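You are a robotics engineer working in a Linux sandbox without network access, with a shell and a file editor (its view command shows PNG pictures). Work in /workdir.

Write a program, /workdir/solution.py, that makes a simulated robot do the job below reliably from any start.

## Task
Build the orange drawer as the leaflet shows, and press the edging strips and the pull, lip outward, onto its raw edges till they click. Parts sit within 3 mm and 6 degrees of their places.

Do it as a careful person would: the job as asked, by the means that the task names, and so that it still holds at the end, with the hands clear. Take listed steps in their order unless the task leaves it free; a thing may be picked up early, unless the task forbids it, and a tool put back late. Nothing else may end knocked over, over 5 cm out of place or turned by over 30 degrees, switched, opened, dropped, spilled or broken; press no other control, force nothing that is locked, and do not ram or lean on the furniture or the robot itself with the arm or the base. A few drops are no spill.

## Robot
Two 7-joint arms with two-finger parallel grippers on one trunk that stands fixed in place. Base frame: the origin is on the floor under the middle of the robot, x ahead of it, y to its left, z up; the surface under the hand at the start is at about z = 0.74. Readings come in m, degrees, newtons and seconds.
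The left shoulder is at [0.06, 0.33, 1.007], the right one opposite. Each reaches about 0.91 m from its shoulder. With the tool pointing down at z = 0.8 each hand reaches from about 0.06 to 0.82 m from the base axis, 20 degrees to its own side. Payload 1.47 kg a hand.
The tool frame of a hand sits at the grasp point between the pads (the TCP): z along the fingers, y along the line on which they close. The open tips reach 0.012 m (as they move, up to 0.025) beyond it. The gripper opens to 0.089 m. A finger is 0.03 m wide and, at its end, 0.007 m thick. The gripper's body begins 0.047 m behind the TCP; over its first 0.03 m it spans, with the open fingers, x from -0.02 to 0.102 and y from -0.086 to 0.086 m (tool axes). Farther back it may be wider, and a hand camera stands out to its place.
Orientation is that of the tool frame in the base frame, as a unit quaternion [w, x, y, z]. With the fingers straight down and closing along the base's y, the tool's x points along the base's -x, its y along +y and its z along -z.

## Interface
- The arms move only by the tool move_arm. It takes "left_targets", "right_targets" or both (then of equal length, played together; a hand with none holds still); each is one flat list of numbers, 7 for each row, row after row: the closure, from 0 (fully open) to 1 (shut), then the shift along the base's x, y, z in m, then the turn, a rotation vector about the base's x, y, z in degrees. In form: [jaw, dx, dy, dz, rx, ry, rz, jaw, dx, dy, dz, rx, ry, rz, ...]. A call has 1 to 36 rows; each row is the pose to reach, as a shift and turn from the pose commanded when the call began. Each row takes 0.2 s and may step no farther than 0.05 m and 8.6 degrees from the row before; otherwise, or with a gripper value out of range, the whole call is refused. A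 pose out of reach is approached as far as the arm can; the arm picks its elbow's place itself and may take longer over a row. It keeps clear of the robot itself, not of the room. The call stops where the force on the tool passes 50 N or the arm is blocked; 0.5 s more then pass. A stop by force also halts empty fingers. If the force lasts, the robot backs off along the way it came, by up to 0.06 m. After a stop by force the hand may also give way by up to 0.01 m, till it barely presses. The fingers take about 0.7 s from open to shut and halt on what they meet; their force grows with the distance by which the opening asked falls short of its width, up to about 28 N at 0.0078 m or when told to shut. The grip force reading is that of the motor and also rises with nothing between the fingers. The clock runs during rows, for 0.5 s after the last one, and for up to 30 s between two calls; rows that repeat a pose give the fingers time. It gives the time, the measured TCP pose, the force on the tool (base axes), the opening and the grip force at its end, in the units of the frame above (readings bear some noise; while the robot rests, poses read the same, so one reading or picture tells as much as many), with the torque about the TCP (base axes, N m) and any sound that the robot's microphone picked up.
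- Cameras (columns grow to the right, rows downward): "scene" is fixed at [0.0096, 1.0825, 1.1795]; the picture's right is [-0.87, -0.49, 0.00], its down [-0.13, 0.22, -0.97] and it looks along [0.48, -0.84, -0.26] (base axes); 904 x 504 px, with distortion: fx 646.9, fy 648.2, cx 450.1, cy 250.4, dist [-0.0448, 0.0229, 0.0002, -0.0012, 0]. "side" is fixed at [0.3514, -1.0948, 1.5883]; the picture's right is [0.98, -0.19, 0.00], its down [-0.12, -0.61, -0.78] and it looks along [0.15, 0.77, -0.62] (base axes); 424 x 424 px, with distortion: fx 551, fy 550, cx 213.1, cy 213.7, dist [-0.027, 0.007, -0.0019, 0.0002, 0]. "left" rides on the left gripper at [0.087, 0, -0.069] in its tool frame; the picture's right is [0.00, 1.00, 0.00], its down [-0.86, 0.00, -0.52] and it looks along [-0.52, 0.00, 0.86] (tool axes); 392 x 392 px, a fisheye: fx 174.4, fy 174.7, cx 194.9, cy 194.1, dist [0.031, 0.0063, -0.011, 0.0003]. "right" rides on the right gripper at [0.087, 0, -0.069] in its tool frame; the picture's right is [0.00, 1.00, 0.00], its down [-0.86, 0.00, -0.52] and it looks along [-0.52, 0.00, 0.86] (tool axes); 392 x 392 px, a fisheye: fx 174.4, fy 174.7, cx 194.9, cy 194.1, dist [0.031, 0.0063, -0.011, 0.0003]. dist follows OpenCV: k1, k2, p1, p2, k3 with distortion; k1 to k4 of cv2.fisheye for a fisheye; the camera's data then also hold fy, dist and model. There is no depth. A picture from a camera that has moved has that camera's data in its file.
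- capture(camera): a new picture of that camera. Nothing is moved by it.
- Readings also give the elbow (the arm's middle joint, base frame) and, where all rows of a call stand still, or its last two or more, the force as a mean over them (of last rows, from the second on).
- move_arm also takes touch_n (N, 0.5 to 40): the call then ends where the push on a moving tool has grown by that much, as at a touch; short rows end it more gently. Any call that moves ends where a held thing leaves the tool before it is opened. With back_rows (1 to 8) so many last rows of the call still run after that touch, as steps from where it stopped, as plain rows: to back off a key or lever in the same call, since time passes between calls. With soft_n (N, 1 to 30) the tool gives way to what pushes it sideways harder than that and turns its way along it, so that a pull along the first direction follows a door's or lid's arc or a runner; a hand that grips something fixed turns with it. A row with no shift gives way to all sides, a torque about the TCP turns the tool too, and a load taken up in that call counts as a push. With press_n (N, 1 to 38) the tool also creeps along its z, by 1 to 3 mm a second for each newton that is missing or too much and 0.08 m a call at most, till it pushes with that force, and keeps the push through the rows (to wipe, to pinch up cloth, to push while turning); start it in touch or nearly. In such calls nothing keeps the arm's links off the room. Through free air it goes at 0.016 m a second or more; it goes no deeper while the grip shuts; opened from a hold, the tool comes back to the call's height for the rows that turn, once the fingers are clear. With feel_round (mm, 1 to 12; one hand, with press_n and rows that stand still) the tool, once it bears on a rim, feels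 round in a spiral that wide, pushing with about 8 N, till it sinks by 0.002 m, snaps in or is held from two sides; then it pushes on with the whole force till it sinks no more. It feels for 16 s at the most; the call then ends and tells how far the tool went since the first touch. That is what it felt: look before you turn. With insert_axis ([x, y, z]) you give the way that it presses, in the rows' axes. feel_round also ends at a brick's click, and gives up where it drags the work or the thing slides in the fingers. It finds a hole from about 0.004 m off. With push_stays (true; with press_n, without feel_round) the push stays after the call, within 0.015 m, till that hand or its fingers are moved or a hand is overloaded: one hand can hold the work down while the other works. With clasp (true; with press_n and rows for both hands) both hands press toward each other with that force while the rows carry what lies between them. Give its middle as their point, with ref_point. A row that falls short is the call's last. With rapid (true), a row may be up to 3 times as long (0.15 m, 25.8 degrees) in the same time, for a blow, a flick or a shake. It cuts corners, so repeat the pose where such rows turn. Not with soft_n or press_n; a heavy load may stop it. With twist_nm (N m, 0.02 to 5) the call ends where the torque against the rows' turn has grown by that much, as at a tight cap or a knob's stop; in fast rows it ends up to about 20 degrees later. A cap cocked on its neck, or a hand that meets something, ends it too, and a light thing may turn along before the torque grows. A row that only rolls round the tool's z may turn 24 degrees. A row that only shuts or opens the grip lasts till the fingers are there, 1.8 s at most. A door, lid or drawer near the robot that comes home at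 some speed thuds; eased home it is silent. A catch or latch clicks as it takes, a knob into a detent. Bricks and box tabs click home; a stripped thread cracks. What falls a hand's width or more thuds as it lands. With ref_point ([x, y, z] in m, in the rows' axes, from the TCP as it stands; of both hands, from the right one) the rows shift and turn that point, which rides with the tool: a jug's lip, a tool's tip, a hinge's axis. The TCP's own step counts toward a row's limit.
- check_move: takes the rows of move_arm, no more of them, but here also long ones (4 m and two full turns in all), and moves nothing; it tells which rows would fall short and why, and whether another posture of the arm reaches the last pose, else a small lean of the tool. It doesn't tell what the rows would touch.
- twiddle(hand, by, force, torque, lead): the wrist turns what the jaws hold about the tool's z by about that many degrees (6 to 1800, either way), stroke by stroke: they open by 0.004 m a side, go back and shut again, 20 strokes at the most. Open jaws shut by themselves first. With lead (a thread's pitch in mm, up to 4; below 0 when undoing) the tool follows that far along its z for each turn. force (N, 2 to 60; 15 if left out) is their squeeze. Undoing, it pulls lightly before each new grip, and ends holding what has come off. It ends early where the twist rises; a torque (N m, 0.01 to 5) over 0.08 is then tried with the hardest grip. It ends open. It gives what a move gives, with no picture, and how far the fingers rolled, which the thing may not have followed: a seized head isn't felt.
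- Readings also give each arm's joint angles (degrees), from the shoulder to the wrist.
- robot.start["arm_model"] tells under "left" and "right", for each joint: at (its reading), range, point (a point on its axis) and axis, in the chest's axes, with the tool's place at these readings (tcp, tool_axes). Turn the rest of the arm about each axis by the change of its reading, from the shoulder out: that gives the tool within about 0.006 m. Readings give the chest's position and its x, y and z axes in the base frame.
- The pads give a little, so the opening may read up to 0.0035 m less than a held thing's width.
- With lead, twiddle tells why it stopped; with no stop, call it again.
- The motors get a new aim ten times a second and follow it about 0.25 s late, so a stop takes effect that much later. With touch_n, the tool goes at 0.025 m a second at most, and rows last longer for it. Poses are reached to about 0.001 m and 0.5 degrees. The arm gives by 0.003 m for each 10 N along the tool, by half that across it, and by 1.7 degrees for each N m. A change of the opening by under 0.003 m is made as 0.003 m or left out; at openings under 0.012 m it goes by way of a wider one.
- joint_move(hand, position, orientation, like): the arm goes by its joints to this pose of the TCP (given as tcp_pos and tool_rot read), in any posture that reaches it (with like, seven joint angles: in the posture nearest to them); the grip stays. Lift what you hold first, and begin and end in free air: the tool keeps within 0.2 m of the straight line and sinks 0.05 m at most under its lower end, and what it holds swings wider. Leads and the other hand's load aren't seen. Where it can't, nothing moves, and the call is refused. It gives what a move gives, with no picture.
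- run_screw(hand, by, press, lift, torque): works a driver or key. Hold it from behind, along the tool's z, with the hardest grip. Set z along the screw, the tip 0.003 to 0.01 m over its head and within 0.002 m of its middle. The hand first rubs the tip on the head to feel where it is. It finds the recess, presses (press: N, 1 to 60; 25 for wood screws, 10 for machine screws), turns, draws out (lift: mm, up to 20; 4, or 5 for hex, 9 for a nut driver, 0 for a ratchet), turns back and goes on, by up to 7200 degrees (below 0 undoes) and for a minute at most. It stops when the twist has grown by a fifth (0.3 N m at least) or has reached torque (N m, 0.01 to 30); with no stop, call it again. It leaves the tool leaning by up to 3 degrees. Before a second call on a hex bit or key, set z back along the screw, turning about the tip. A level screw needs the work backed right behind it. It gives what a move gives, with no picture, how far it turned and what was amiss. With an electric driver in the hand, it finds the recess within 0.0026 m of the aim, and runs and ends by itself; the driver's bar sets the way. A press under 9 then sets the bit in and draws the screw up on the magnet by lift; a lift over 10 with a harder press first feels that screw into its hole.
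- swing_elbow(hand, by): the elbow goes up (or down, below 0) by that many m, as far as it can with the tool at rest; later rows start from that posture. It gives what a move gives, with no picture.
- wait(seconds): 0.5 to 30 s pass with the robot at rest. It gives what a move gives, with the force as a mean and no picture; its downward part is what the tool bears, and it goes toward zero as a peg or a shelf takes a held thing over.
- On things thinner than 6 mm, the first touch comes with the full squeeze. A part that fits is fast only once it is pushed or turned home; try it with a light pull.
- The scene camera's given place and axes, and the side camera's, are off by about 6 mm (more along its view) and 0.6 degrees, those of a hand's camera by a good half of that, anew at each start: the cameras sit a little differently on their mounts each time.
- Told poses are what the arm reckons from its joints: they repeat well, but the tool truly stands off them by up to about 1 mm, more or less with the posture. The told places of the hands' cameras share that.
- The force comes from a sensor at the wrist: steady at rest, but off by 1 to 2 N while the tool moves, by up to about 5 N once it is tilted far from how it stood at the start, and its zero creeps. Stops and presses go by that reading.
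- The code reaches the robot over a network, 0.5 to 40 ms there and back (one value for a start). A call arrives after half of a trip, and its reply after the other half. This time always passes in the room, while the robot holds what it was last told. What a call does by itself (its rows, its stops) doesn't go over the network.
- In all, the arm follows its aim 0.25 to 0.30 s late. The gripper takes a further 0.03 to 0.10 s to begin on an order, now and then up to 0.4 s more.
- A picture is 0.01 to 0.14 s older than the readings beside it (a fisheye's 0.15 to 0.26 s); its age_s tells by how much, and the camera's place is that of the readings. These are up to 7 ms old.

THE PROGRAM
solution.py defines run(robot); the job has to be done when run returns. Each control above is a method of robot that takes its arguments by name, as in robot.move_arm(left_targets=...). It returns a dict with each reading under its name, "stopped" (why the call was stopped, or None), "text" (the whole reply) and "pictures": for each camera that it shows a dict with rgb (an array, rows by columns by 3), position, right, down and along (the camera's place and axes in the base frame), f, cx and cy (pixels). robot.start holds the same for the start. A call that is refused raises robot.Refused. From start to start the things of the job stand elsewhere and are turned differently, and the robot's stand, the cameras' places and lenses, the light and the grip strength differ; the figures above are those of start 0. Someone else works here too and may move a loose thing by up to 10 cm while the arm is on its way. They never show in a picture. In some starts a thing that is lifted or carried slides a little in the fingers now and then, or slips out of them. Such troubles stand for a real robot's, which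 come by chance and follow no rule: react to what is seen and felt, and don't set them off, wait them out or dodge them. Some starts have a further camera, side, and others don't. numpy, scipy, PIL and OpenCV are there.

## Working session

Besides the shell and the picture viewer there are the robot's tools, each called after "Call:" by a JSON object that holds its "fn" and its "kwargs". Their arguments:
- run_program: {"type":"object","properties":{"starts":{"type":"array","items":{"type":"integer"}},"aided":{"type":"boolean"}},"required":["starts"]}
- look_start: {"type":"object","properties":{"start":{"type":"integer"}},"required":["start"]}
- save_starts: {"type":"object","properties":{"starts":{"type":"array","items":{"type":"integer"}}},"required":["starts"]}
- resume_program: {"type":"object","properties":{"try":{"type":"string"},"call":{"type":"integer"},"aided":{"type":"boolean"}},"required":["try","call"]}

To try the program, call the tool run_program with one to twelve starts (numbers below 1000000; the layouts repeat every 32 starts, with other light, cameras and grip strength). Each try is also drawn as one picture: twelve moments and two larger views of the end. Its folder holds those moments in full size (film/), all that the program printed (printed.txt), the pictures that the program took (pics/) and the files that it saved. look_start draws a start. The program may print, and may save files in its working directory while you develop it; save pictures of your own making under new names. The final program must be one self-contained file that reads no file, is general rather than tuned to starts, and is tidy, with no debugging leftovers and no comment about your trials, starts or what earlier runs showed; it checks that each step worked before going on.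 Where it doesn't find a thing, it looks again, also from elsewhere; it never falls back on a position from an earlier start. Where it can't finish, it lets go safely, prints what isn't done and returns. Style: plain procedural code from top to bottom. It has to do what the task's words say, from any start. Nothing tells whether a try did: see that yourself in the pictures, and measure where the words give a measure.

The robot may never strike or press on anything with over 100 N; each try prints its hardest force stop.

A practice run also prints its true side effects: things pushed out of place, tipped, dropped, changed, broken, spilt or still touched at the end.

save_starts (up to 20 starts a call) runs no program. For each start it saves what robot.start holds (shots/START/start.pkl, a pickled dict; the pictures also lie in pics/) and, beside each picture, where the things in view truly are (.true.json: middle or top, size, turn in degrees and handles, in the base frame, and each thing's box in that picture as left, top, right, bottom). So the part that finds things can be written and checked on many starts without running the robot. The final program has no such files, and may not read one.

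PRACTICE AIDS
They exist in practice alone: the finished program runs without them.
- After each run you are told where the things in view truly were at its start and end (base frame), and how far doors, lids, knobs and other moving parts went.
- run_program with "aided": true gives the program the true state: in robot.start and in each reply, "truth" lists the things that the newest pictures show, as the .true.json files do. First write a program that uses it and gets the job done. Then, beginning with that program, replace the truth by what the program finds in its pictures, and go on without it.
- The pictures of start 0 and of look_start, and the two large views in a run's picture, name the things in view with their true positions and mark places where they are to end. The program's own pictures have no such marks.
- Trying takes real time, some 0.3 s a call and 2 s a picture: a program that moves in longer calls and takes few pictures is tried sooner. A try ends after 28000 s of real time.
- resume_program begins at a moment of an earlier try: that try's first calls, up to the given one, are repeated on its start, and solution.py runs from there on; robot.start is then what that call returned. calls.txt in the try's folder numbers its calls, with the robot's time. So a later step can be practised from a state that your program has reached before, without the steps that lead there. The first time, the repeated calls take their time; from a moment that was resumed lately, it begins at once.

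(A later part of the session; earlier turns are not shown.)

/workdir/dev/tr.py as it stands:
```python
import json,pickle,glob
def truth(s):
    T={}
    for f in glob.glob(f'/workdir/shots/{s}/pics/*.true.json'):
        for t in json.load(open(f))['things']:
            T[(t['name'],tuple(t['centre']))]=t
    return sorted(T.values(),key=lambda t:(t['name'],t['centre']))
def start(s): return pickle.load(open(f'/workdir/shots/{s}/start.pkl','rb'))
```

View /workdir/v/a.png

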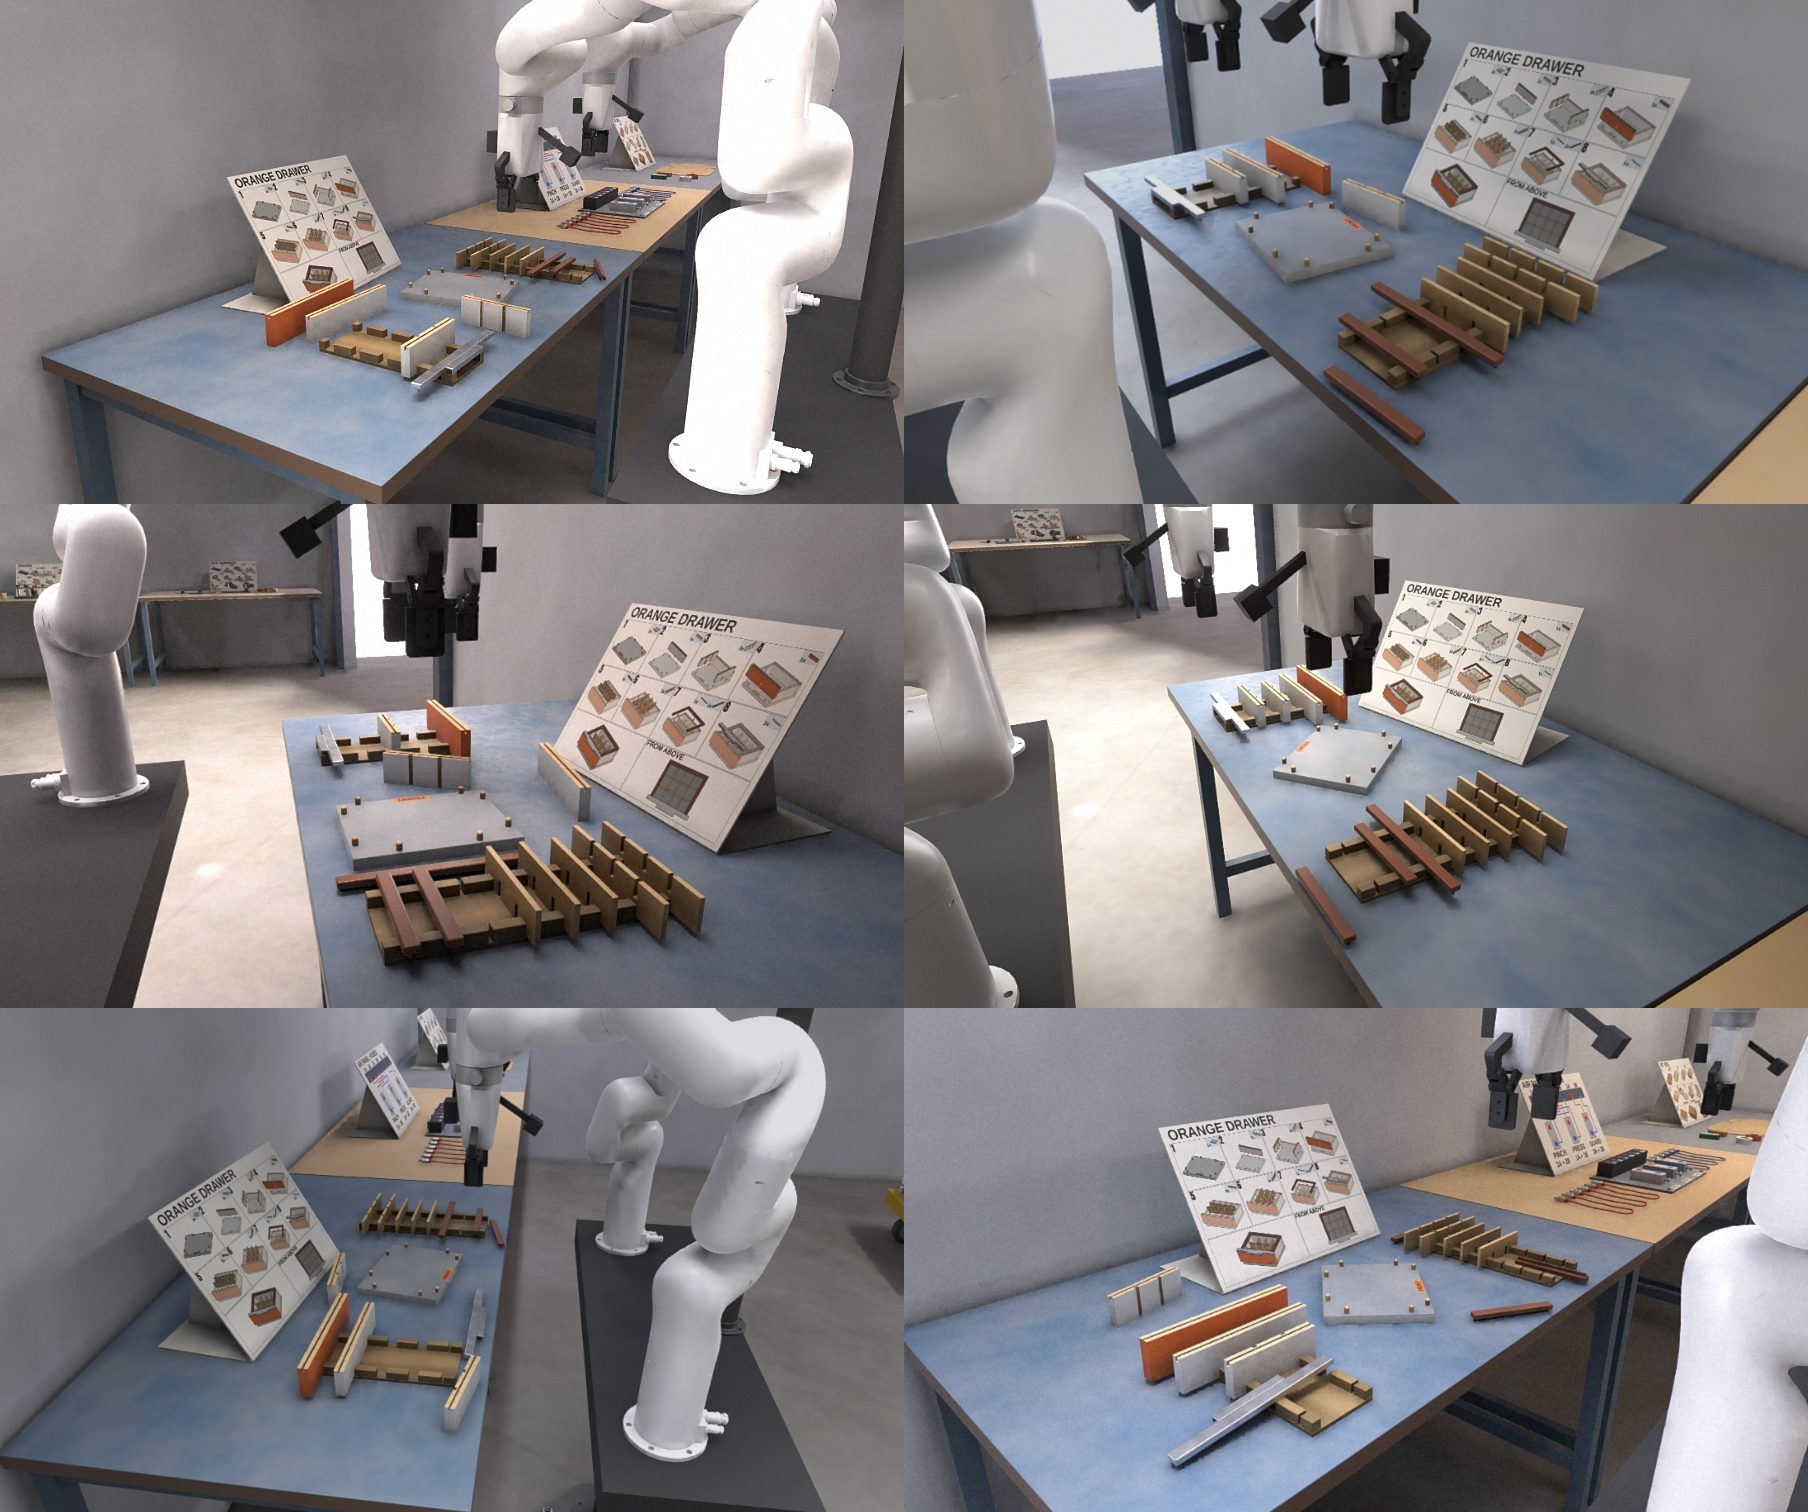

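```bash
cd /workdir/dev; python3 -c "
from tr import *
ab={'drawer bottom':'BOT','edge pull strip':'pull','long divider':'Ld','short divider':'Sd','long drawer back':'back','long edging strip':'Le','short edging strip':'Se','orange drawer front':'front','slotted drawer side':'side','leaflet':'leaf'}
for s in range(32):
    d=start(s); T=truth(s)
    o=[]
    for t in T:
        n=ab.get(t['name'],t['name'])
        inr = abs(t['yaw']+90)<.5 and t['tilt']==0 and t['foot_top_z'][0]>0.745
        if not inr: o.append(f\"{n}({t['centre'][0]},{t['centre'][1]},{t['centre'][2]} y{t['yaw']:.0f} t{t['tilt']})\")
    print(s,len([t for t in T if t['name']!='leaflet']),len(d['pictures']),' '.join(o))
print({(t['name'],tuple(t['size'])) for s in range(32) for t in truth(s)})
"
```

```text
0 14 4 BOT(0.646,-0.079,0.753 y9 t0) back(0.735,0.193,0.765 y-91 t0) front(0.793,0.227,0.769 y-87 t0) Se(0.437,-0.383,0.746 y114 t39) side(0.493,0.071,0.765 y-5 t0)
1 14 4 BOT(0.526,0.096,0.753 y82 t0) front(0.676,0.366,0.769 y-94 t0) Sd(0.532,-0.227,0.765 y-89 t0) Se(0.355,-0.273,0.747 y-87 t0) side(0.669,0.113,0.765 y-85 t0)
2 14 4 BOT(0.498,0.056,0.753 y-180 t0) leaf(0.9,0.099,0.873 y-86 t0) back(0.728,0.129,0.765 y81 t0) Le(0.474,-0.071,0.747 y180 t0) side(0.543,0.223,0.765 y147 t0)
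3 14 4 BOT(0.646,-0.009,0.753 y-138 t0) Se(0.449,-0.352,0.747 y-90 t0)
4 14 4 BOT(0.533,-0.101,0.753 y-99 t0) pull(0.375,0.073,0.746 y-90 t16) Se(0.365,-0.331,0.747 y103 t0) side(0.375,0.308,0.765 y-101 t0) side(0.681,-0.024,0.765 y97 t0)
5 14 4 BOT(0.649,0.074,0.753 y-44 t0) pull(0.52,0.436,0.759 y90 t6) Le(0.787,-0.252,0.747 y-90 t0) Se(0.437,-0.016,0.747 y59 t0) Se(0.471,-0.217,0.753 y-177 t180) side(0.878,0.364,0.765 y103 t0)
6 14 4 BOT(0.603,-0.051,0.753 y169 t0) pull(0.512,0.384,0.76 y-89 t27) back(0.48,0.195,0.765 y3 t0) Le(0.363,-0.331,0.747 y98 t0) Se(0.42,-0.08,0.747 y-112 t0) side(0.776,0.263,0.765 y40 t0)
7 14 4 BOT(0.498,0.011,0.753 y-6 t0) pull(0.333,0.261,0.752 y98 t45) leaf(0.817,-0.118,0.873 y-84 t0) front(0.681,0.242,0.769 y-82 t0) Se(0.322,-0.349,0.748 y-95 t90)
8 14 4 BOT(0.562,0.057,0.753 y169 t0) front(0.775,0.313,0.773 y2 t2) Se(0.453,-0.366,0.748 y118 t90) Se(0.534,-0.084,0.747 y5 t0) side(0.756,0.169,0.765 y-90 t0)
9 14 4 BOT(0.572,0.102,0.753 y29 t0) back(0.573,0.498,0.77 y-87 t3) Le(0.376,-0.211,0.748 y94 t90) front(0.692,0.469,0.769 y84 t0) Se(0.379,-0.016,0.747 y106 t0)
10 14 4 BOT(0.704,0.102,0.753 y-89 t0) front(0.852,0.494,0.769 y134 t0) Se(0.47,-0.125,0.747 y-84 t0) side(0.783,0.306,0.765 y-23 t0)
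11 14 4 BOT(0.684,0.0,0.753 y-82 t0) front(0.786,0.288,0.769 y-98 t0) side(0.457,0.35,0.765 y96 t0) side(0.505,0.006,0.765 y134 t0)
12 14 4 BOT(0.56,0.07,0.753 y-90 t0) pull(0.365,0.353,0.75 y-96 t36) Le(0.527,-0.082,0.747 y-166 t0) front(0.709,0.241,0.769 y-100 t0) side(0.494,0.215,0.765 y2 t0)
13 14 4 BOT(0.482,0.12,0.753 y-167 t0) front(0.718,0.404,0.773 y-147 t2) Se(0.341,-0.215,0.747 y67 t180) Se(0.415,-0.067,0.747 y9 t0)
14 14 4 BOT(0.474,-0.039,0.753 y-5 t0) leaf(0.822,-0.05,0.873 y-79 t0) back(0.663,0.292,0.765 y-65 t0) Le(0.453,-0.189,0.747 y-163 t0) side(0.312,0.038,0.765 y82 t0) side(0.48,0.373,0.765 y6 t0)
15 14 4 BOT(0.588,0.006,0.753 y179 t0) back(0.441,0.151,0.765 y12 t0) Le(0.409,-0.157,0.747 y-173 t0) side(0.69,0.232,0.765 y-121 t0)
16 14 4 BOT(0.505,0.058,0.753 y-9 t0) leaf(0.784,0.164,0.873 y-95 t0) back(0.635,0.288,0.765 y85 t0) Le(0.413,-0.312,0.747 y-1 t0) Se(0.317,0.001,0.747 y98 t0)
17 14 4 BOT(0.602,0.062,0.753 y15 t0) front(0.719,0.369,0.773 y1 t2) Se(0.383,-0.242,0.754 y-108 t6) Se(0.394,-0.05,0.747 y-49 t0) side(0.705,0.271,0.765 y30 t0)
18 14 4 BOT(0.384,0.097,0.753 y-52 t0) leaf(0.754,0.112,0.873 y-96 t0) Se(0.207,-0.127,0.747 y-83 t0) side(0.552,0.454,0.765 y71 t0) side(0.571,0.202,0.765 y93 t0)
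19 14 4 BOT(0.622,-0.061,0.753 y-83 t0) back(0.512,0.098,0.765 y174 t0) front(0.777,0.093,0.769 y106 t0) Se(0.434,-0.406,0.747 y121 t0) side(0.462,-0.053,0.765 y62 t0)
20 14 4 BOT(0.55,0.113,0.753 y178 t0) back(0.727,0.227,0.765 y91 t0) Le(0.56,-0.023,0.747 y178 t0) front(0.745,0.496,0.769 y-54 t0) Se(0.4,0.05,0.747 y-79 t0) Se(0.406,-0.257,0.747 y150 t0) side(0.464,0.327,0.769 y-92 t3)
21 14 4 BOT(0.623,0.028,0.753 y99 t0) pull(0.379,0.225,0.746 y85 t16) leaf(0.845,0.03,0.873 y-91 t0) back(0.601,0.25,0.765 y-2 t0) front(0.704,0.403,0.773 y25 t2) side(0.498,0.192,0.765 y165 t0)
22 14 4 BOT(0.627,0.108,0.753 y-79 t0) back(0.676,0.46,0.769 y95 t2) Le(0.447,-0.008,0.747 y72 t0) front(0.804,0.221,0.769 y-89 t0) side(0.663,0.279,0.765 y15 t0)
23 14 4 BOT(0.502,0.11,0.753 y112 t0) front(0.691,0.274,0.769 y94 t0) Se(0.371,-0.109,0.748 y-99 t90) Se(0.7,0.02,0.747 y-86 t0) side(0.675,0.495,0.765 y15 t0)
24 14 4 BOT(0.625,-0.019,0.753 y11 t0) front(0.828,0.357,0.769 y114 t0)
25 14 4 BOT(0.512,0.088,0.753 y170 t0) pull(0.376,0.327,0.752 y83 t43) back(0.561,0.227,0.765 y175 t0) front(0.622,0.538,0.769 y7 t0)
26 14 4 BOT(0.688,0.109,0.753 y78 t0) Se(0.412,-0.235,0.747 y85 t0) Se(0.442,-0.012,0.747 y100 t0) side(0.412,0.398,0.765 y95 t0) side(0.752,0.378,0.765 y-115 t0)
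27 14 4 BOT(0.557,0.1,0.753 y-173 t0) leaf(0.845,0.116,0.873 y-87 t0) Le(0.373,-0.102,0.747 y88 t0) front(0.664,0.349,0.769 y-91 t0) Se(0.531,-0.086,0.747 y162 t0) side(0.703,0.272,0.765 y89 t0)
28 14 4 BOT(0.622,-0.006,0.753 y92 t0) pull(0.508,0.414,0.757 y-89 t5) back(0.779,-0.045,0.765 y-69 t0) front(0.767,0.418,0.769 y-27 t0) Se(0.464,-0.254,0.747 y96 t0) side(0.547,0.171,0.765 y-160 t0) side(0.652,0.188,0.765 y-101 t0)
29 14 4 BOT(0.551,-0.013,0.753 y152 t0) Se(0.429,-0.245,0.748 y79 t90) side(0.807,0.222,0.765 y-19 t0)
30 14 4 BOT(0.675,0.004,0.753 y177 t0) back(0.65,0.167,0.765 y-23 t0) front(0.734,0.37,0.769 y-96 t0) Se(0.453,0.018,0.747 y-136 t0) side(0.465,0.15,0.765 y22 t0)
31 14 4 BOT(0.672,0.086,0.753 y-86 t0) front(0.839,0.219,0.769 y95 t0) Se(0.51,-0.067,0.747 y-56 t0) side(0.875,0.422,0.765 y90 t0)
{('long divider', (0.187, 0.006, 0.038)), ('short divider', (0.139, 0.006, 0.038)), ('short edging strip', (0.139, 0.016, 0.015)), ('drawer bottom', (0.212, 0.172, 0.027)), ('leaflet', (0.42, 0.193, 0.265)), ('slotted drawer side', (0.139, 0.016, 0.05)), ('long edging strip', (0.212, 0.016, 0.015)), ('edge pull strip', (0.236, 0.031, 0.015)), ('long drawer back', (0.212, 0.016, 0.05)), ('orange drawer front', (0.236, 0.018, 0.058))}
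```

```bash
cd /workdir/dev; cat > lay.py <<'E'
from tr import *
import numpy as np, cv2
col={'drawer bottom':(128,128,128),'edge pull strip':(255,128,0),'long divider':(0,180,200),'short divider':(0,180,200),'long drawer back':(0,0,0),'long edging strip':(0,0,160),'short edging strip':(0,0,160),'orange drawer front':(0,120,255),'slotted drawer side':(0,150,0),'leaflet':(255,0,255)}
ims=[]
for s in range(32):
    im=np.full((260,440,3),255,np.uint8)
    P=lambda x,y:(int(220-y*340),int(260-(x-0.24)*340))
    for t in truth(s):
        c=t['centre'];a=np.radians(t['yaw']);u=np.array([np.cos(a),np.sin(a)]);v=np.array([-u[1],u[0]])
        pts=[P(*(np.array(c[:2])+i*u*t['size'][0]/2+j*v*t['size'][1]/2)) for i,j in((1,1),(1,-1),(-1,-1),(-1,1))]
        cv2.polylines(im,[np.array(pts)],True,col[t['name']],2 if t['tilt'] else 1)
        if t['name']=='drawer bottom': cv2.circle(im,P(*(np.array(c[:2])-v*0.06)),4,(0,120,255),-1)
    cv2.putText(im,str(s),(5,20),0,0.7,(0,0,0),2); cv2.rectangle(im,(0,0),(439,259),(0,0,0))
    ims.append(im)
cv2.imwrite('../v/a.png',np.vstack([np.hstack(ims[i:i+4]) for i in range(0,32,4)]))
E
python3 lay.py
```

```text
(no output)
```

View /workdir/v/a.png

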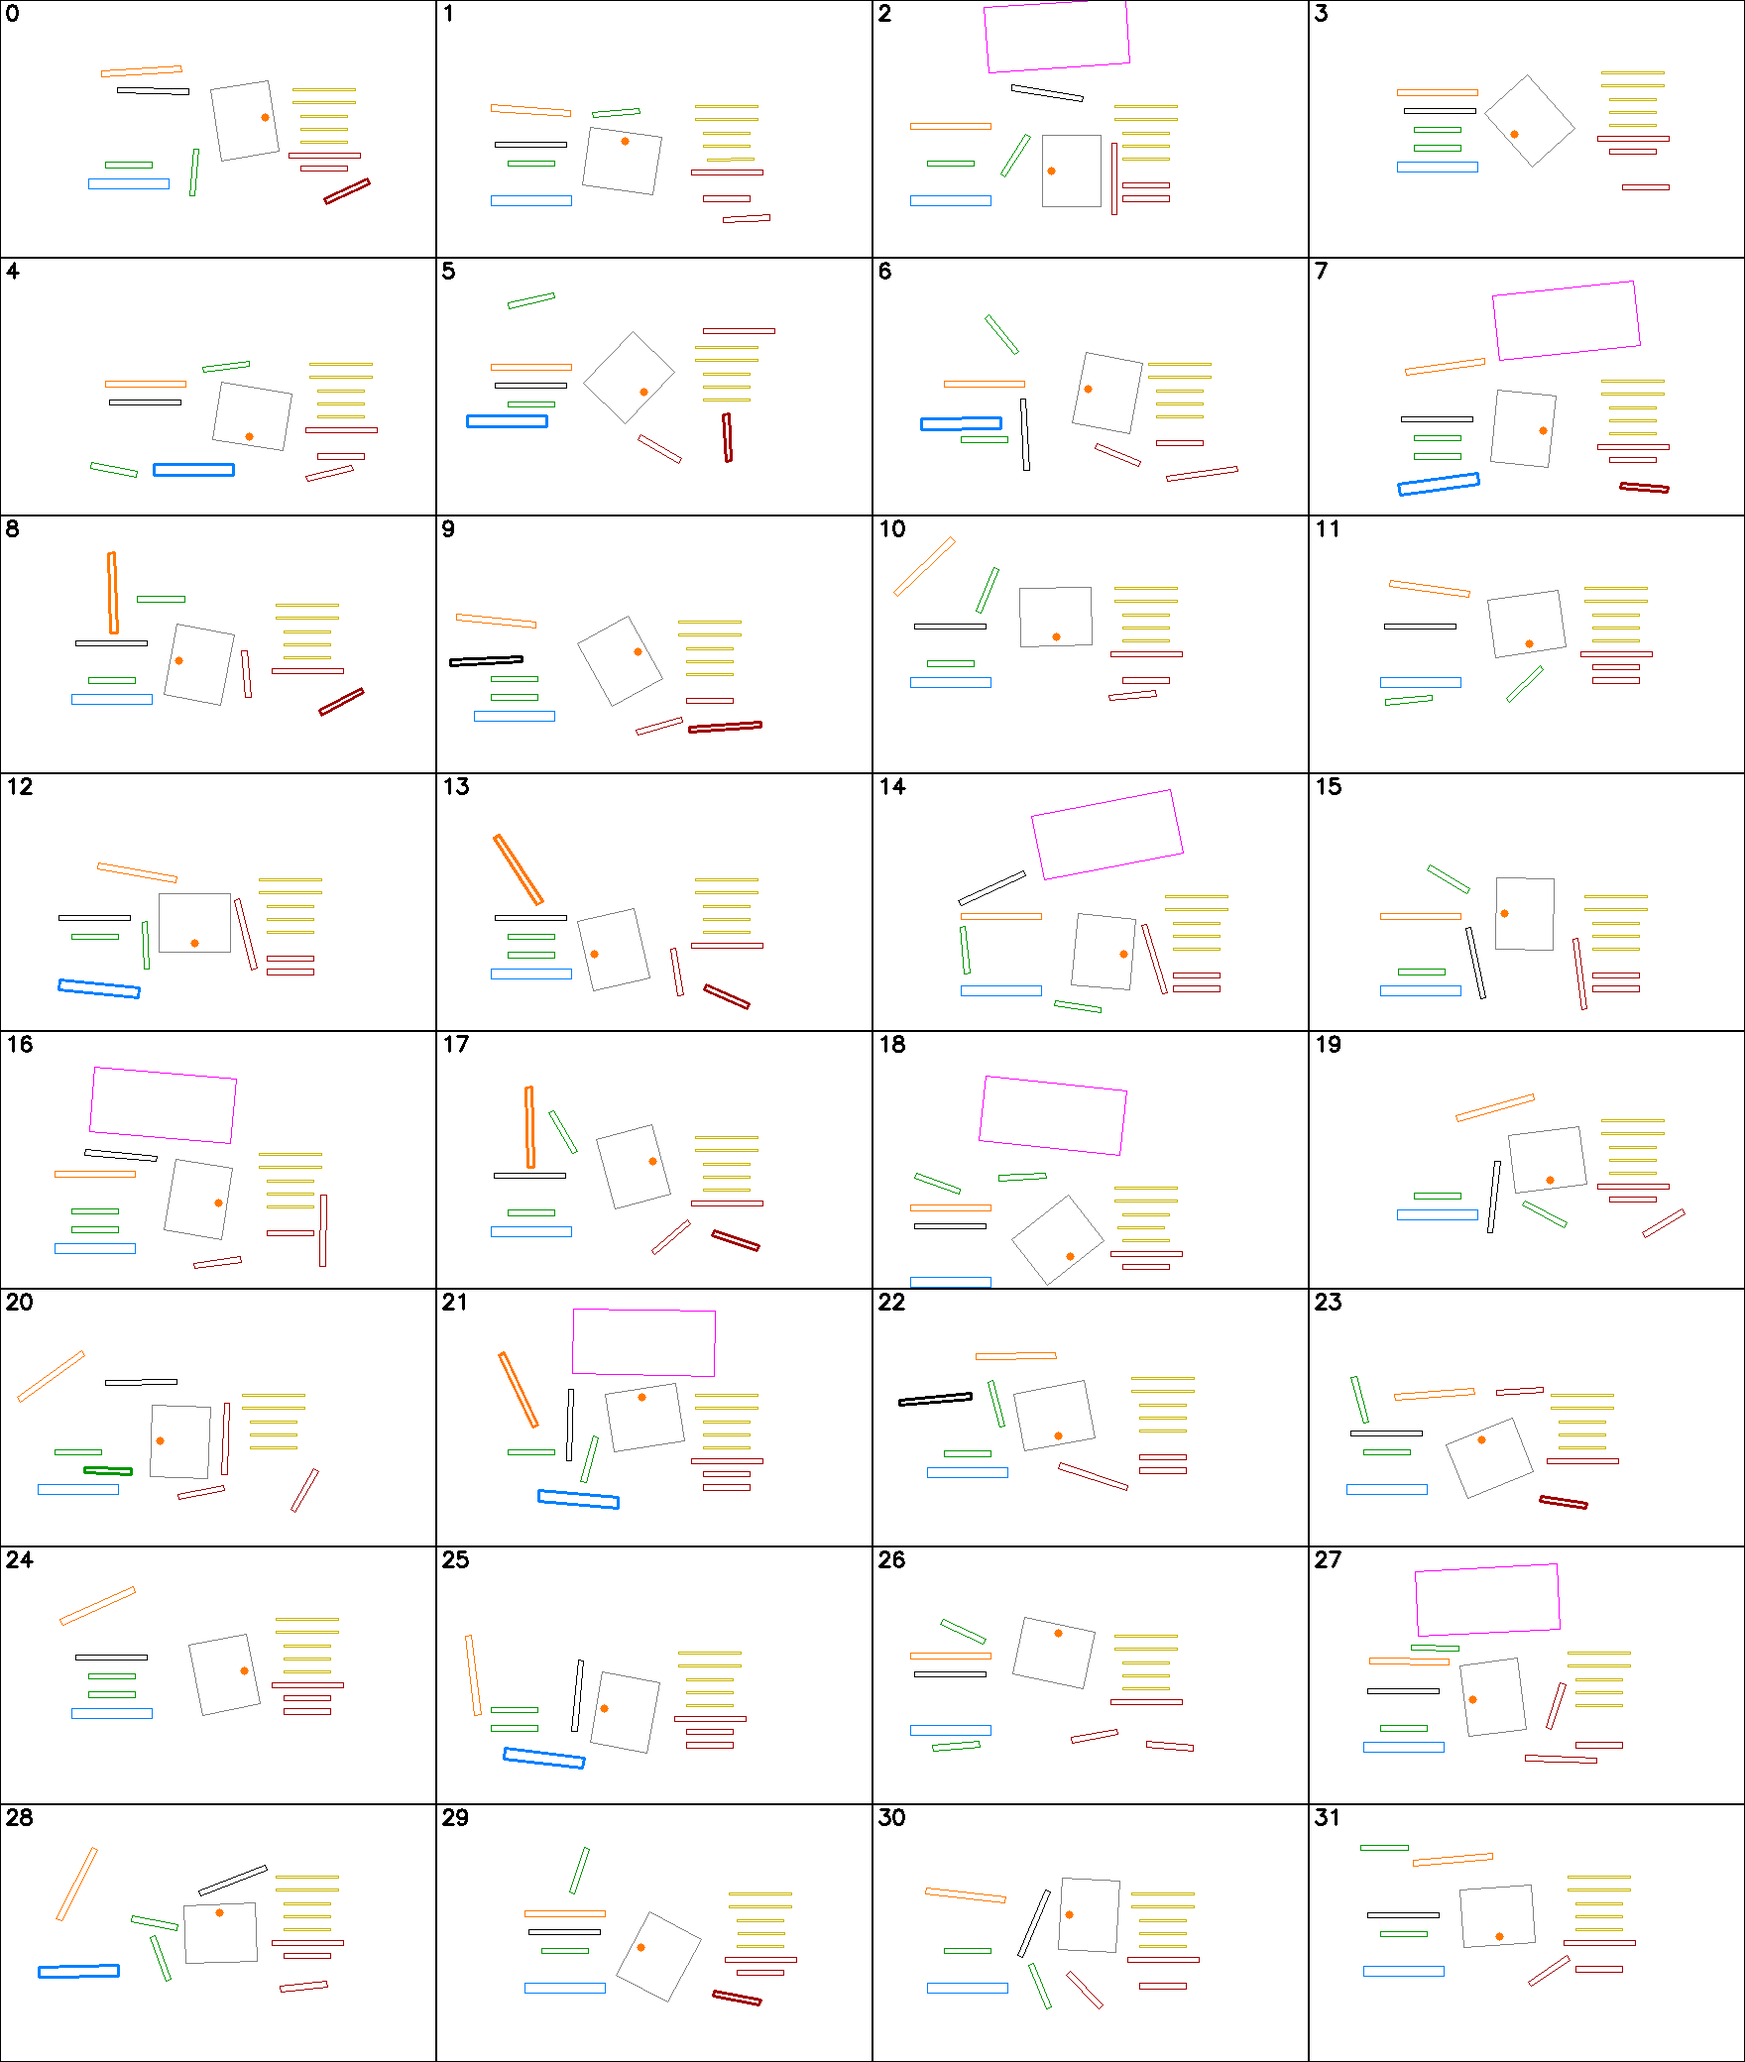

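```bash
cd /workdir; cat > dev/base0.py <<'E'
import numpy as np, pickle, time
from scipy.spatial.transform import Rotation as Rot
S={}
def rotm(q): return Rot.from_quat([q[1],q[2],q[3],q[0]]).as_matrix()
def pose(h): return np.array(S['r'][h+'_tcp_pos'],float), rotm(S['r'][h+'_tool_rot'])
def down(yaw,pitch=0,roll=0):
    return (Rot.from_euler('z',yaw,degrees=True)*Rot.from_euler('y',180,degrees=True)*Rot.from_euler('y',pitch,degrees=True)*Rot.from_euler('x',roll,degrees=True)).as_matrix()
def go(h,p,R=None,jaw=None,step=0.04,hold=0,**kw):
    robot=S['robot']
    p0,R0=pose(h)
    if R is None: R=R0
    if jaw is None: jaw=S.get('jaw'+h,0)
    S['jaw'+h]=jaw
    d=np.array(p)-p0; w=Rot.from_matrix(R@R0.T).as_rotvec(degrees=True)
    n=int(max(1,np.ceil(np.linalg.norm(d)/step),np.ceil(np.linalg.norm(w)/8)))
    rows=[]
    for i in list(range(1,n+1))+[n]*hold: rows+=[jaw,*(d*i/n),*(w*i/n)]
    S['r']=robot.move_arm(**{h+'_targets':[float(x) for x in rows]},**kw)
    if S['r']['stopped']: print('stopped',S['r']['stopped'])
    return S['r']
def snap(c,name):
    r=S['robot'].capture(camera=c)
    pickle.dump(r,open(name+'.pkl','wb'))
    return r
E
cat dev/base0.py > solution.py; cat >> solution.py <<'E'
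def run(robot):
    import os,sys
    S['robot']=robot; S['r']=robot.start
    t=time.time()
    r=go('right',[0.35,-0.4,1.05],down(0))
    print(time.time()-t, r['text'], list(r), list(r.get('pictures',{})))
    i=0
    for z,x in((0.97,0.68),(0.89,0.635)):
      for y in (0.26,0.17,0.07,-0.02):
        t=time.time()
        r=go('left',[x+(y-0.112)*0.1,y,z],down(-6,-30),jaw=0)
        t1=time.time()
        r=snap('left','l%d'%i); i+=1
        print(t1-t,time.time()-t1)
    print(r['text'],list(r))
    go('left',[0.5,0.1,1.0],down(0))
    print(robot.check_move(left_targets=[0,0.5,0,0,0,0,0]))
    print(robot.check_move(left_targets=[0,0,0,0,0,0,170]))
    print(robot.check_move(left_targets=[0,0,0,0,0,0,-170]))
E
```

```text
(no output)
```

Call:
{"fn": "run_program", "kwargs": {"starts": [18], "aided": true}}

```text
start 18: the program ran to its end; ended at 18 s after 21 calls; force stops 0; side effects: none; picture: runs/003_start18/film.png
truly, at the start (base frame, m): drawer bottom middle [0.384, 0.097, 0.753], turned -52.0 degrees; orange drawer front middle [0.48, 0.415, 0.775], turned -90.0 degrees; long drawer back middle [0.425, 0.415, 0.771], turned -90.0 degrees; slotted drawer side middle [0.571, 0.202, 0.765], turned 93.0 degrees; slotted drawer side middle [0.552, 0.454, 0.765], turned 71.0 degrees; long divider middle [0.499, -0.165, 0.765], turned -90.0 degrees; long divider middle [0.538, -0.165, 0.765], turned -90.0 degrees; short divider middle [0.382, -0.165, 0.765], turned -90.0 degrees; short divider middle [0.421, -0.151, 0.765], turned -90.0 degrees; short divider middle [0.46, -0.165, 0.765], turned -90.0 degrees; short edging strip middle [0.207, -0.127, 0.747], turned -83.0 degrees; short edging strip middle [0.304, -0.165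, 0.761], turned -90.0 degrees; long edging strip middle [0.343, -0.165, 0.761], turned -90.0 degrees; edge pull strip middle [0.259, 0.415, 0.761], turned -90.0 degrees; leaflet middle [0.754, 0.112, 0.873], turned -96.0 degrees
truly, at the end (base frame, m): drawer bottom middle [0.384, 0.097, 0.753], turned -52.0 degrees; orange drawer front middle [0.48, 0.415, 0.775], turned -90.0 degrees; long drawer back middle [0.425, 0.415, 0.771], turned -90.0 degrees; slotted drawer side middle [0.571, 0.202, 0.765], turned 93.0 degrees; slotted drawer side middle [0.552, 0.454, 0.765], turned 71.0 degrees; long divider middle [0.499, -0.165, 0.765], turned -90.0 degrees; long divider middle [0.538, -0.165, 0.765], turned -90.0 degrees; short divider middle [0.382, -0.165, 0.765], turned -90.0 degrees; short divider middle [0.421, -0.151, 0.765], turned -90.0 degrees; short divider middle [0.46, -0.165, 0.765], turned -90.0 degrees; short edging strip middle [0.207, -0.127, 0.747], turned -83.0 degrees; short edging strip middle [0.304, -0.165, 0.761], turned -90.0 degrees; long edging strip middle [0.343, -0.165, 0.761], turned -90.0 degrees; edge pull strip middle [0.259, 0.415, 0.761], turned -90.0 degrees; leaflet middle [0.754, 0.112, 0.873], turned -96.0 degrees
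hort by 0.001 m and 98.0 degrees; another posture of the arm reaches the last pose)', 'left hand would fall short': 'row 1 (row 1: joint 7 at its end (1 is at the shoulder); short by 0.001 m and 98.0 degrees; another posture of the arm reaches the last pose)', 'truth': [{'name': 'drawer bottom', 'centre': [0.384, 0.097, 0.753], 'size': [0.212, 0.172, 0.027], 'yaw': -52.0, 'tilt': 0, 'foot_top_z': [0.74, 0.767]}, {'name': 'orange drawer front', 'centre': [0.48, 0.415, 0.775], 'size': [0.236, 0.018, 0.058], 'yaw': -90.0, 'tilt': 0, 'foot_top_z': [0.746, 0.804]}, {'name': 'long drawer back', 'centre': [0.425, 0.415, 0.771], 'size': [0.212, 0.016, 0.05], 'yaw': -90.0, 'tilt': 0, 'foot_top_z': [0.746, 0.796]}, {'name': 'slotted drawer side', 'centre': [0.571, 0.202, 0.765], 'size': [0.139, 0.016, 0.05], 'yaw': 93.0, 'tilt': 0, 'foot_top_z': [0.74, 0.79]}, {'name': 'slotted drawer side', 'centre': [0.552, 0.454, 0.765], 'size': [0.139, 0.016, 0.05], 'yaw': 71.0, 'tilt': 0, 'foot_top_z': [0.74, 0.79]}, {'name': 'long divider', 'centre': [0.499, -0.165, 0.765], 'size': [0.187, 0.006, 0.038], 'yaw': -90.0, 'tilt': 0, 'foot_top_z': [0.746, 0.784]}, {'name': 'long divider', 'centre': [0.538, -0.165, 0.765], 'size': [0.187, 0.006, 0.038], 'yaw': -90.0, 'tilt': 0, 'foot_top_z': [0.746, 0.784]}, {'name': 'short divider', 'centre': [0.382, -0.165, 0.765], 'size': [0.139, 0.006, 0.038], 'yaw': -90.0, 'tilt': 0, 'foot_top_z': [0.746, 0.784]}, {'name': 'short divider', 'centre': [0.421, -0.151, 0.765], 'size': [0.139, 0.006, 0.038], 'yaw': -90.0, 'tilt': 0, 'foot_top_z': [0.746, 0.784]}, {'name': 'short divider', 'centre': [0.46, -0.165, 0.765], 'size': [0.139, 0.006, 0.038], 'yaw': -90.0, 'tilt': 0, 'foot_top_z': [0.746, 0.784]}, {'name': 'short edging strip', 'centre': [0.207, -0.127, 0.747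], 'size': [0.139, 0.016, 0.015], 'yaw': -83.0, 'tilt': 0, 'foot_top_z': [0.74, 0.755]}, {'name': 'short edging strip', 'centre': [0.304, -0.165, 0.761], 'size': [0.139, 0.016, 0.015], 'yaw': -90.0, 'tilt': 0, 'foot_top_z': [0.754, 0.769]}, {'name': 'long edging strip', 'centre': [0.343, -0.165, 0.761], 'size': [0.212, 0.016, 0.015], 'yaw': -90.0, 'tilt': 0, 'foot_top_z': [0.754, 0.769]}, {'name': 'edge pull strip', 'centre': [0.259, 0.415, 0.761], 'size': [0.236, 0.031, 0.015], 'yaw': -90.0, 'tilt': 0, 'foot_top_z': [0.754, 0.769]}, {'name': 'leaflet', 'centre': [0.754, 0.112, 0.873], 'size': [0.42, 0.193, 0.265], 'yaw': -96.0, 'tilt': 0, 'foot_top_z': [0.74, 1.005]}], 'pictures': {}}
```

```bash
cd /workdir; ls runs/ runs/003_start18 runs/003_start18/*/; cut -c1-700 runs/003_start18/printed.txt; cat runs/003_start18/calls.txt | cut -c1-200; cd runs/003_start18; python3 -c "
import pickle,cv2,numpy as np
ims=[cv2.resize(pickle.load(open('l%d.pkl'%i,'rb'))['pictures']['left']['rgb'][:290,:,::-1],None,fx=2.4,fy=2.4,interpolation=cv2.INTER_CUBIC) for i in range(8)]
cv2.imwrite('/workdir/v/a.png',np.vstack([np.hstack([ims[i],ims[j]]) for i,j in((0,2),(5,7))]))
"
```

```text
runs/:
003_start18

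runs/003_start18:
calls.txt
film
film.png
l0.pkl
l1.pkl
l2.pkl
l3.pkl
l4.pkl
l5.pkl
l6.pkl
l7.pkl
pics
printed.txt
solution.py

runs/003_start18/film/:
00_0s.png
01_0s.png
02_6s.png
03_6s.png
04_6s.png
05_12s.png
06_12s.png
07_18s.png
08_18s.png
09_18s.png
10_18s.png
11_18s.png

runs/003_start18/pics/:
000_left.json
000_left.png
000_right.json
000_right.png
000_scene.json
000_scene.png
000_side.json
000_side.png
003_left.json
003_left.png
006_left.json
006_left.png
008_left.json
008_left.png
010_left.json
010_left.png
013_left.json
013_left.png
015_left.json
015_left.png
017_left.json
017_left.png
019_left.json
019_left.png
1.5227563381195068 time_s: 1.8
left_tcp_pos: [0.4827, 0.2293, 0.9817]
left_tool_rot: [0.001, 0.002, 1.0, 0.0]
left_force: [0.0, -0.1, 0.1]
left_torque: [0.01, -0.01, 0.0]
left_grip_width: 0.0889
left_gripper_force: 0.1
left_joint angles: [92.9, -26.0, -69.8, 121.3, -26.0, 70.2, -145.8]
left_elbow: [0.1148, 0.439, 1.2781]
right_tcp_pos: [0.3503, -0.4002, 1.0496]
right_tool_rot: [0.003, 0.0, 1.0, 0.002]
right_force: [0.2, 0.6, 0.4]
right_torque: [-0.1, 0.04, 0.01]
right_grip_width: 0.0889
right_gripper_force: 0.0
right_joint angles: [57.4, -59.3, -42.7, 132.0, -35.9, 97.0, -153.2]
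right_elbow: [-0.0352, -0.5451, 1.1899]
right joints allow a turn about the tool's z of: [360.0, -70.0]
chest position: [0.0, -0.0001, 1.007]
chest axes: [[1.0, -0.0001, 0.0], [0.0001, 1.0, 0.0], [0.0, 0.0, 1.0]] ['stopped', 'text', 'time_s', 'left_tcp_pos', 'left_tool_rot', 'left_force', 'left_torque', 'left_grip_width', 'left_gripper_force', 'left_joint angles', 'left_elbow', 'right_tcp_pos', 'right_tool_rot', 'right_force', 'right_torque', 'right_grip_width', 'right_gripper_force', 'right_joint angles', 'right_elbow', "right joints allow a turn about the tool's z of", 'chest position', 'chest axes', 'truth', 'pictures'] []
1.6258957386016846 1.0429213047027588
1.313429832458496 1.3543767929077148
1.1499435901641846 0.8625748157501221
1.1853482723236084 0.9702179431915283
1.596789836883545 1.3241901397705078
0.6025283336639404 0.6082508563995361
1.6044456958770752 0.9466109275817871
1.1510636806488037 0.9493622779846191
taken ['stopped', 'text', 'taken', 'truth', 'pictures']
{'stopped': None, 'text': 'left hand would fall short: row 1 (row 1: joint 1 at its end (1 is at the shoulder); short by 0.317 m and 0.0 degrees; no clear posture reaches the last pose from here)', 'left hand would fall short': 'row 1 (row 1: joint 1 at its end (1 is at the shoulder); short by 0.317 m and 0.0 degrees; no clear posture reaches the last pose from here)', 'truth': [{'name': 'drawer bottom', 'centre': [0.384, 0.097, 0.753], 'size': [0.212, 0.172, 0.027], 'yaw': -52.0, 'tilt': 0, 'foot_top_z': [0.74, 0.767]}, {'name': 'orange drawer front', 'centre': [0.48, 0.415, 0.775], 'size': [0.236, 0.018, 0.058], 'yaw': -90.0, 'tilt': 0, 'foot_top_z': [0.746, 0.804]}, {'name': 'long drawer 
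{'stopped': None, 'text': 'every row is in reach', 'every row is in reach': '', 'truth': [{'name': 'drawer bottom', 'centre': [0.384, 0.097, 0.753], 'size': [0.212, 0.172, 0.027], 'yaw': -52.0, 'tilt': 0, 'foot_top_z': [0.74, 0.767]}, {'name': 'orange drawer front', 'centre': [0.48, 0.415, 0.775], 'size': [0.236, 0.018, 0.058], 'yaw': -90.0, 'tilt': 0, 'foot_top_z': [0.746, 0.804]}, {'name': 'long drawer back', 'centre': [0.425, 0.415, 0.771], 'size': [0.212, 0.016, 0.05], 'yaw': -90.0, 'tilt': 0, 'foot_top_z': [0.746, 0.796]}, {'name': 'slotted drawer side', 'centre': [0.571, 0.202, 0.765], 'size': [0.139, 0.016, 0.05], 'yaw': 93.0, 'tilt': 0, 'foot_top_z': [0.74, 0.79]}, {'name': 'slotted 
{'stopped': None, 'text': 'left hand would fall short: row 1 (row 1: joint 7 at its end (1 is at the shoulder); short by 0.001 m and 98.0 degrees; another posture of the arm reaches the last pose)', 'left hand would fall short': 'row 1 (row 1: joint 7 at its end (1 is at the shoulder); short by 0.001 m and 98.0 degrees; another posture of the arm reaches the last pose)', 'truth': [{'name': 'drawer bottom', 'centre': [0.384, 0.097, 0.753], 'size': [0.212, 0.172, 0.027], 'yaw': -52.0, 'tilt': 0, 'foot_top_z': [0.74, 0.767]}, {'name': 'orange drawer front', 'centre': [0.48, 0.415, 0.775], 'size': [0.236, 0.018, 0.058], 'yaw': -90.0, 'tilt': 0, 'foot_top_z': [0.746, 0.804]}, {'name': 'long drawe
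1 1.8 s move_arm
2 3.7 s move_arm
3 3.7 s capture
4 5.7 s move_arm
5 5.7 s capture
6 7.0 s move_arm
7 7.0 s capture
8 8.3 s move_arm
9 8.3 s capture
10 11.5 s move_arm
11 11.5 s capture
12 12.7 s move_arm
13 12.7 s capture
14 14.6 s move_arm
15 14.6 s capture
16 16.0 s move_arm
17 16.0 s capture
18 17.7 s move_arm
19 17.7 s check_move
20 17.8 s check_move
21 17.8 s check_move
```

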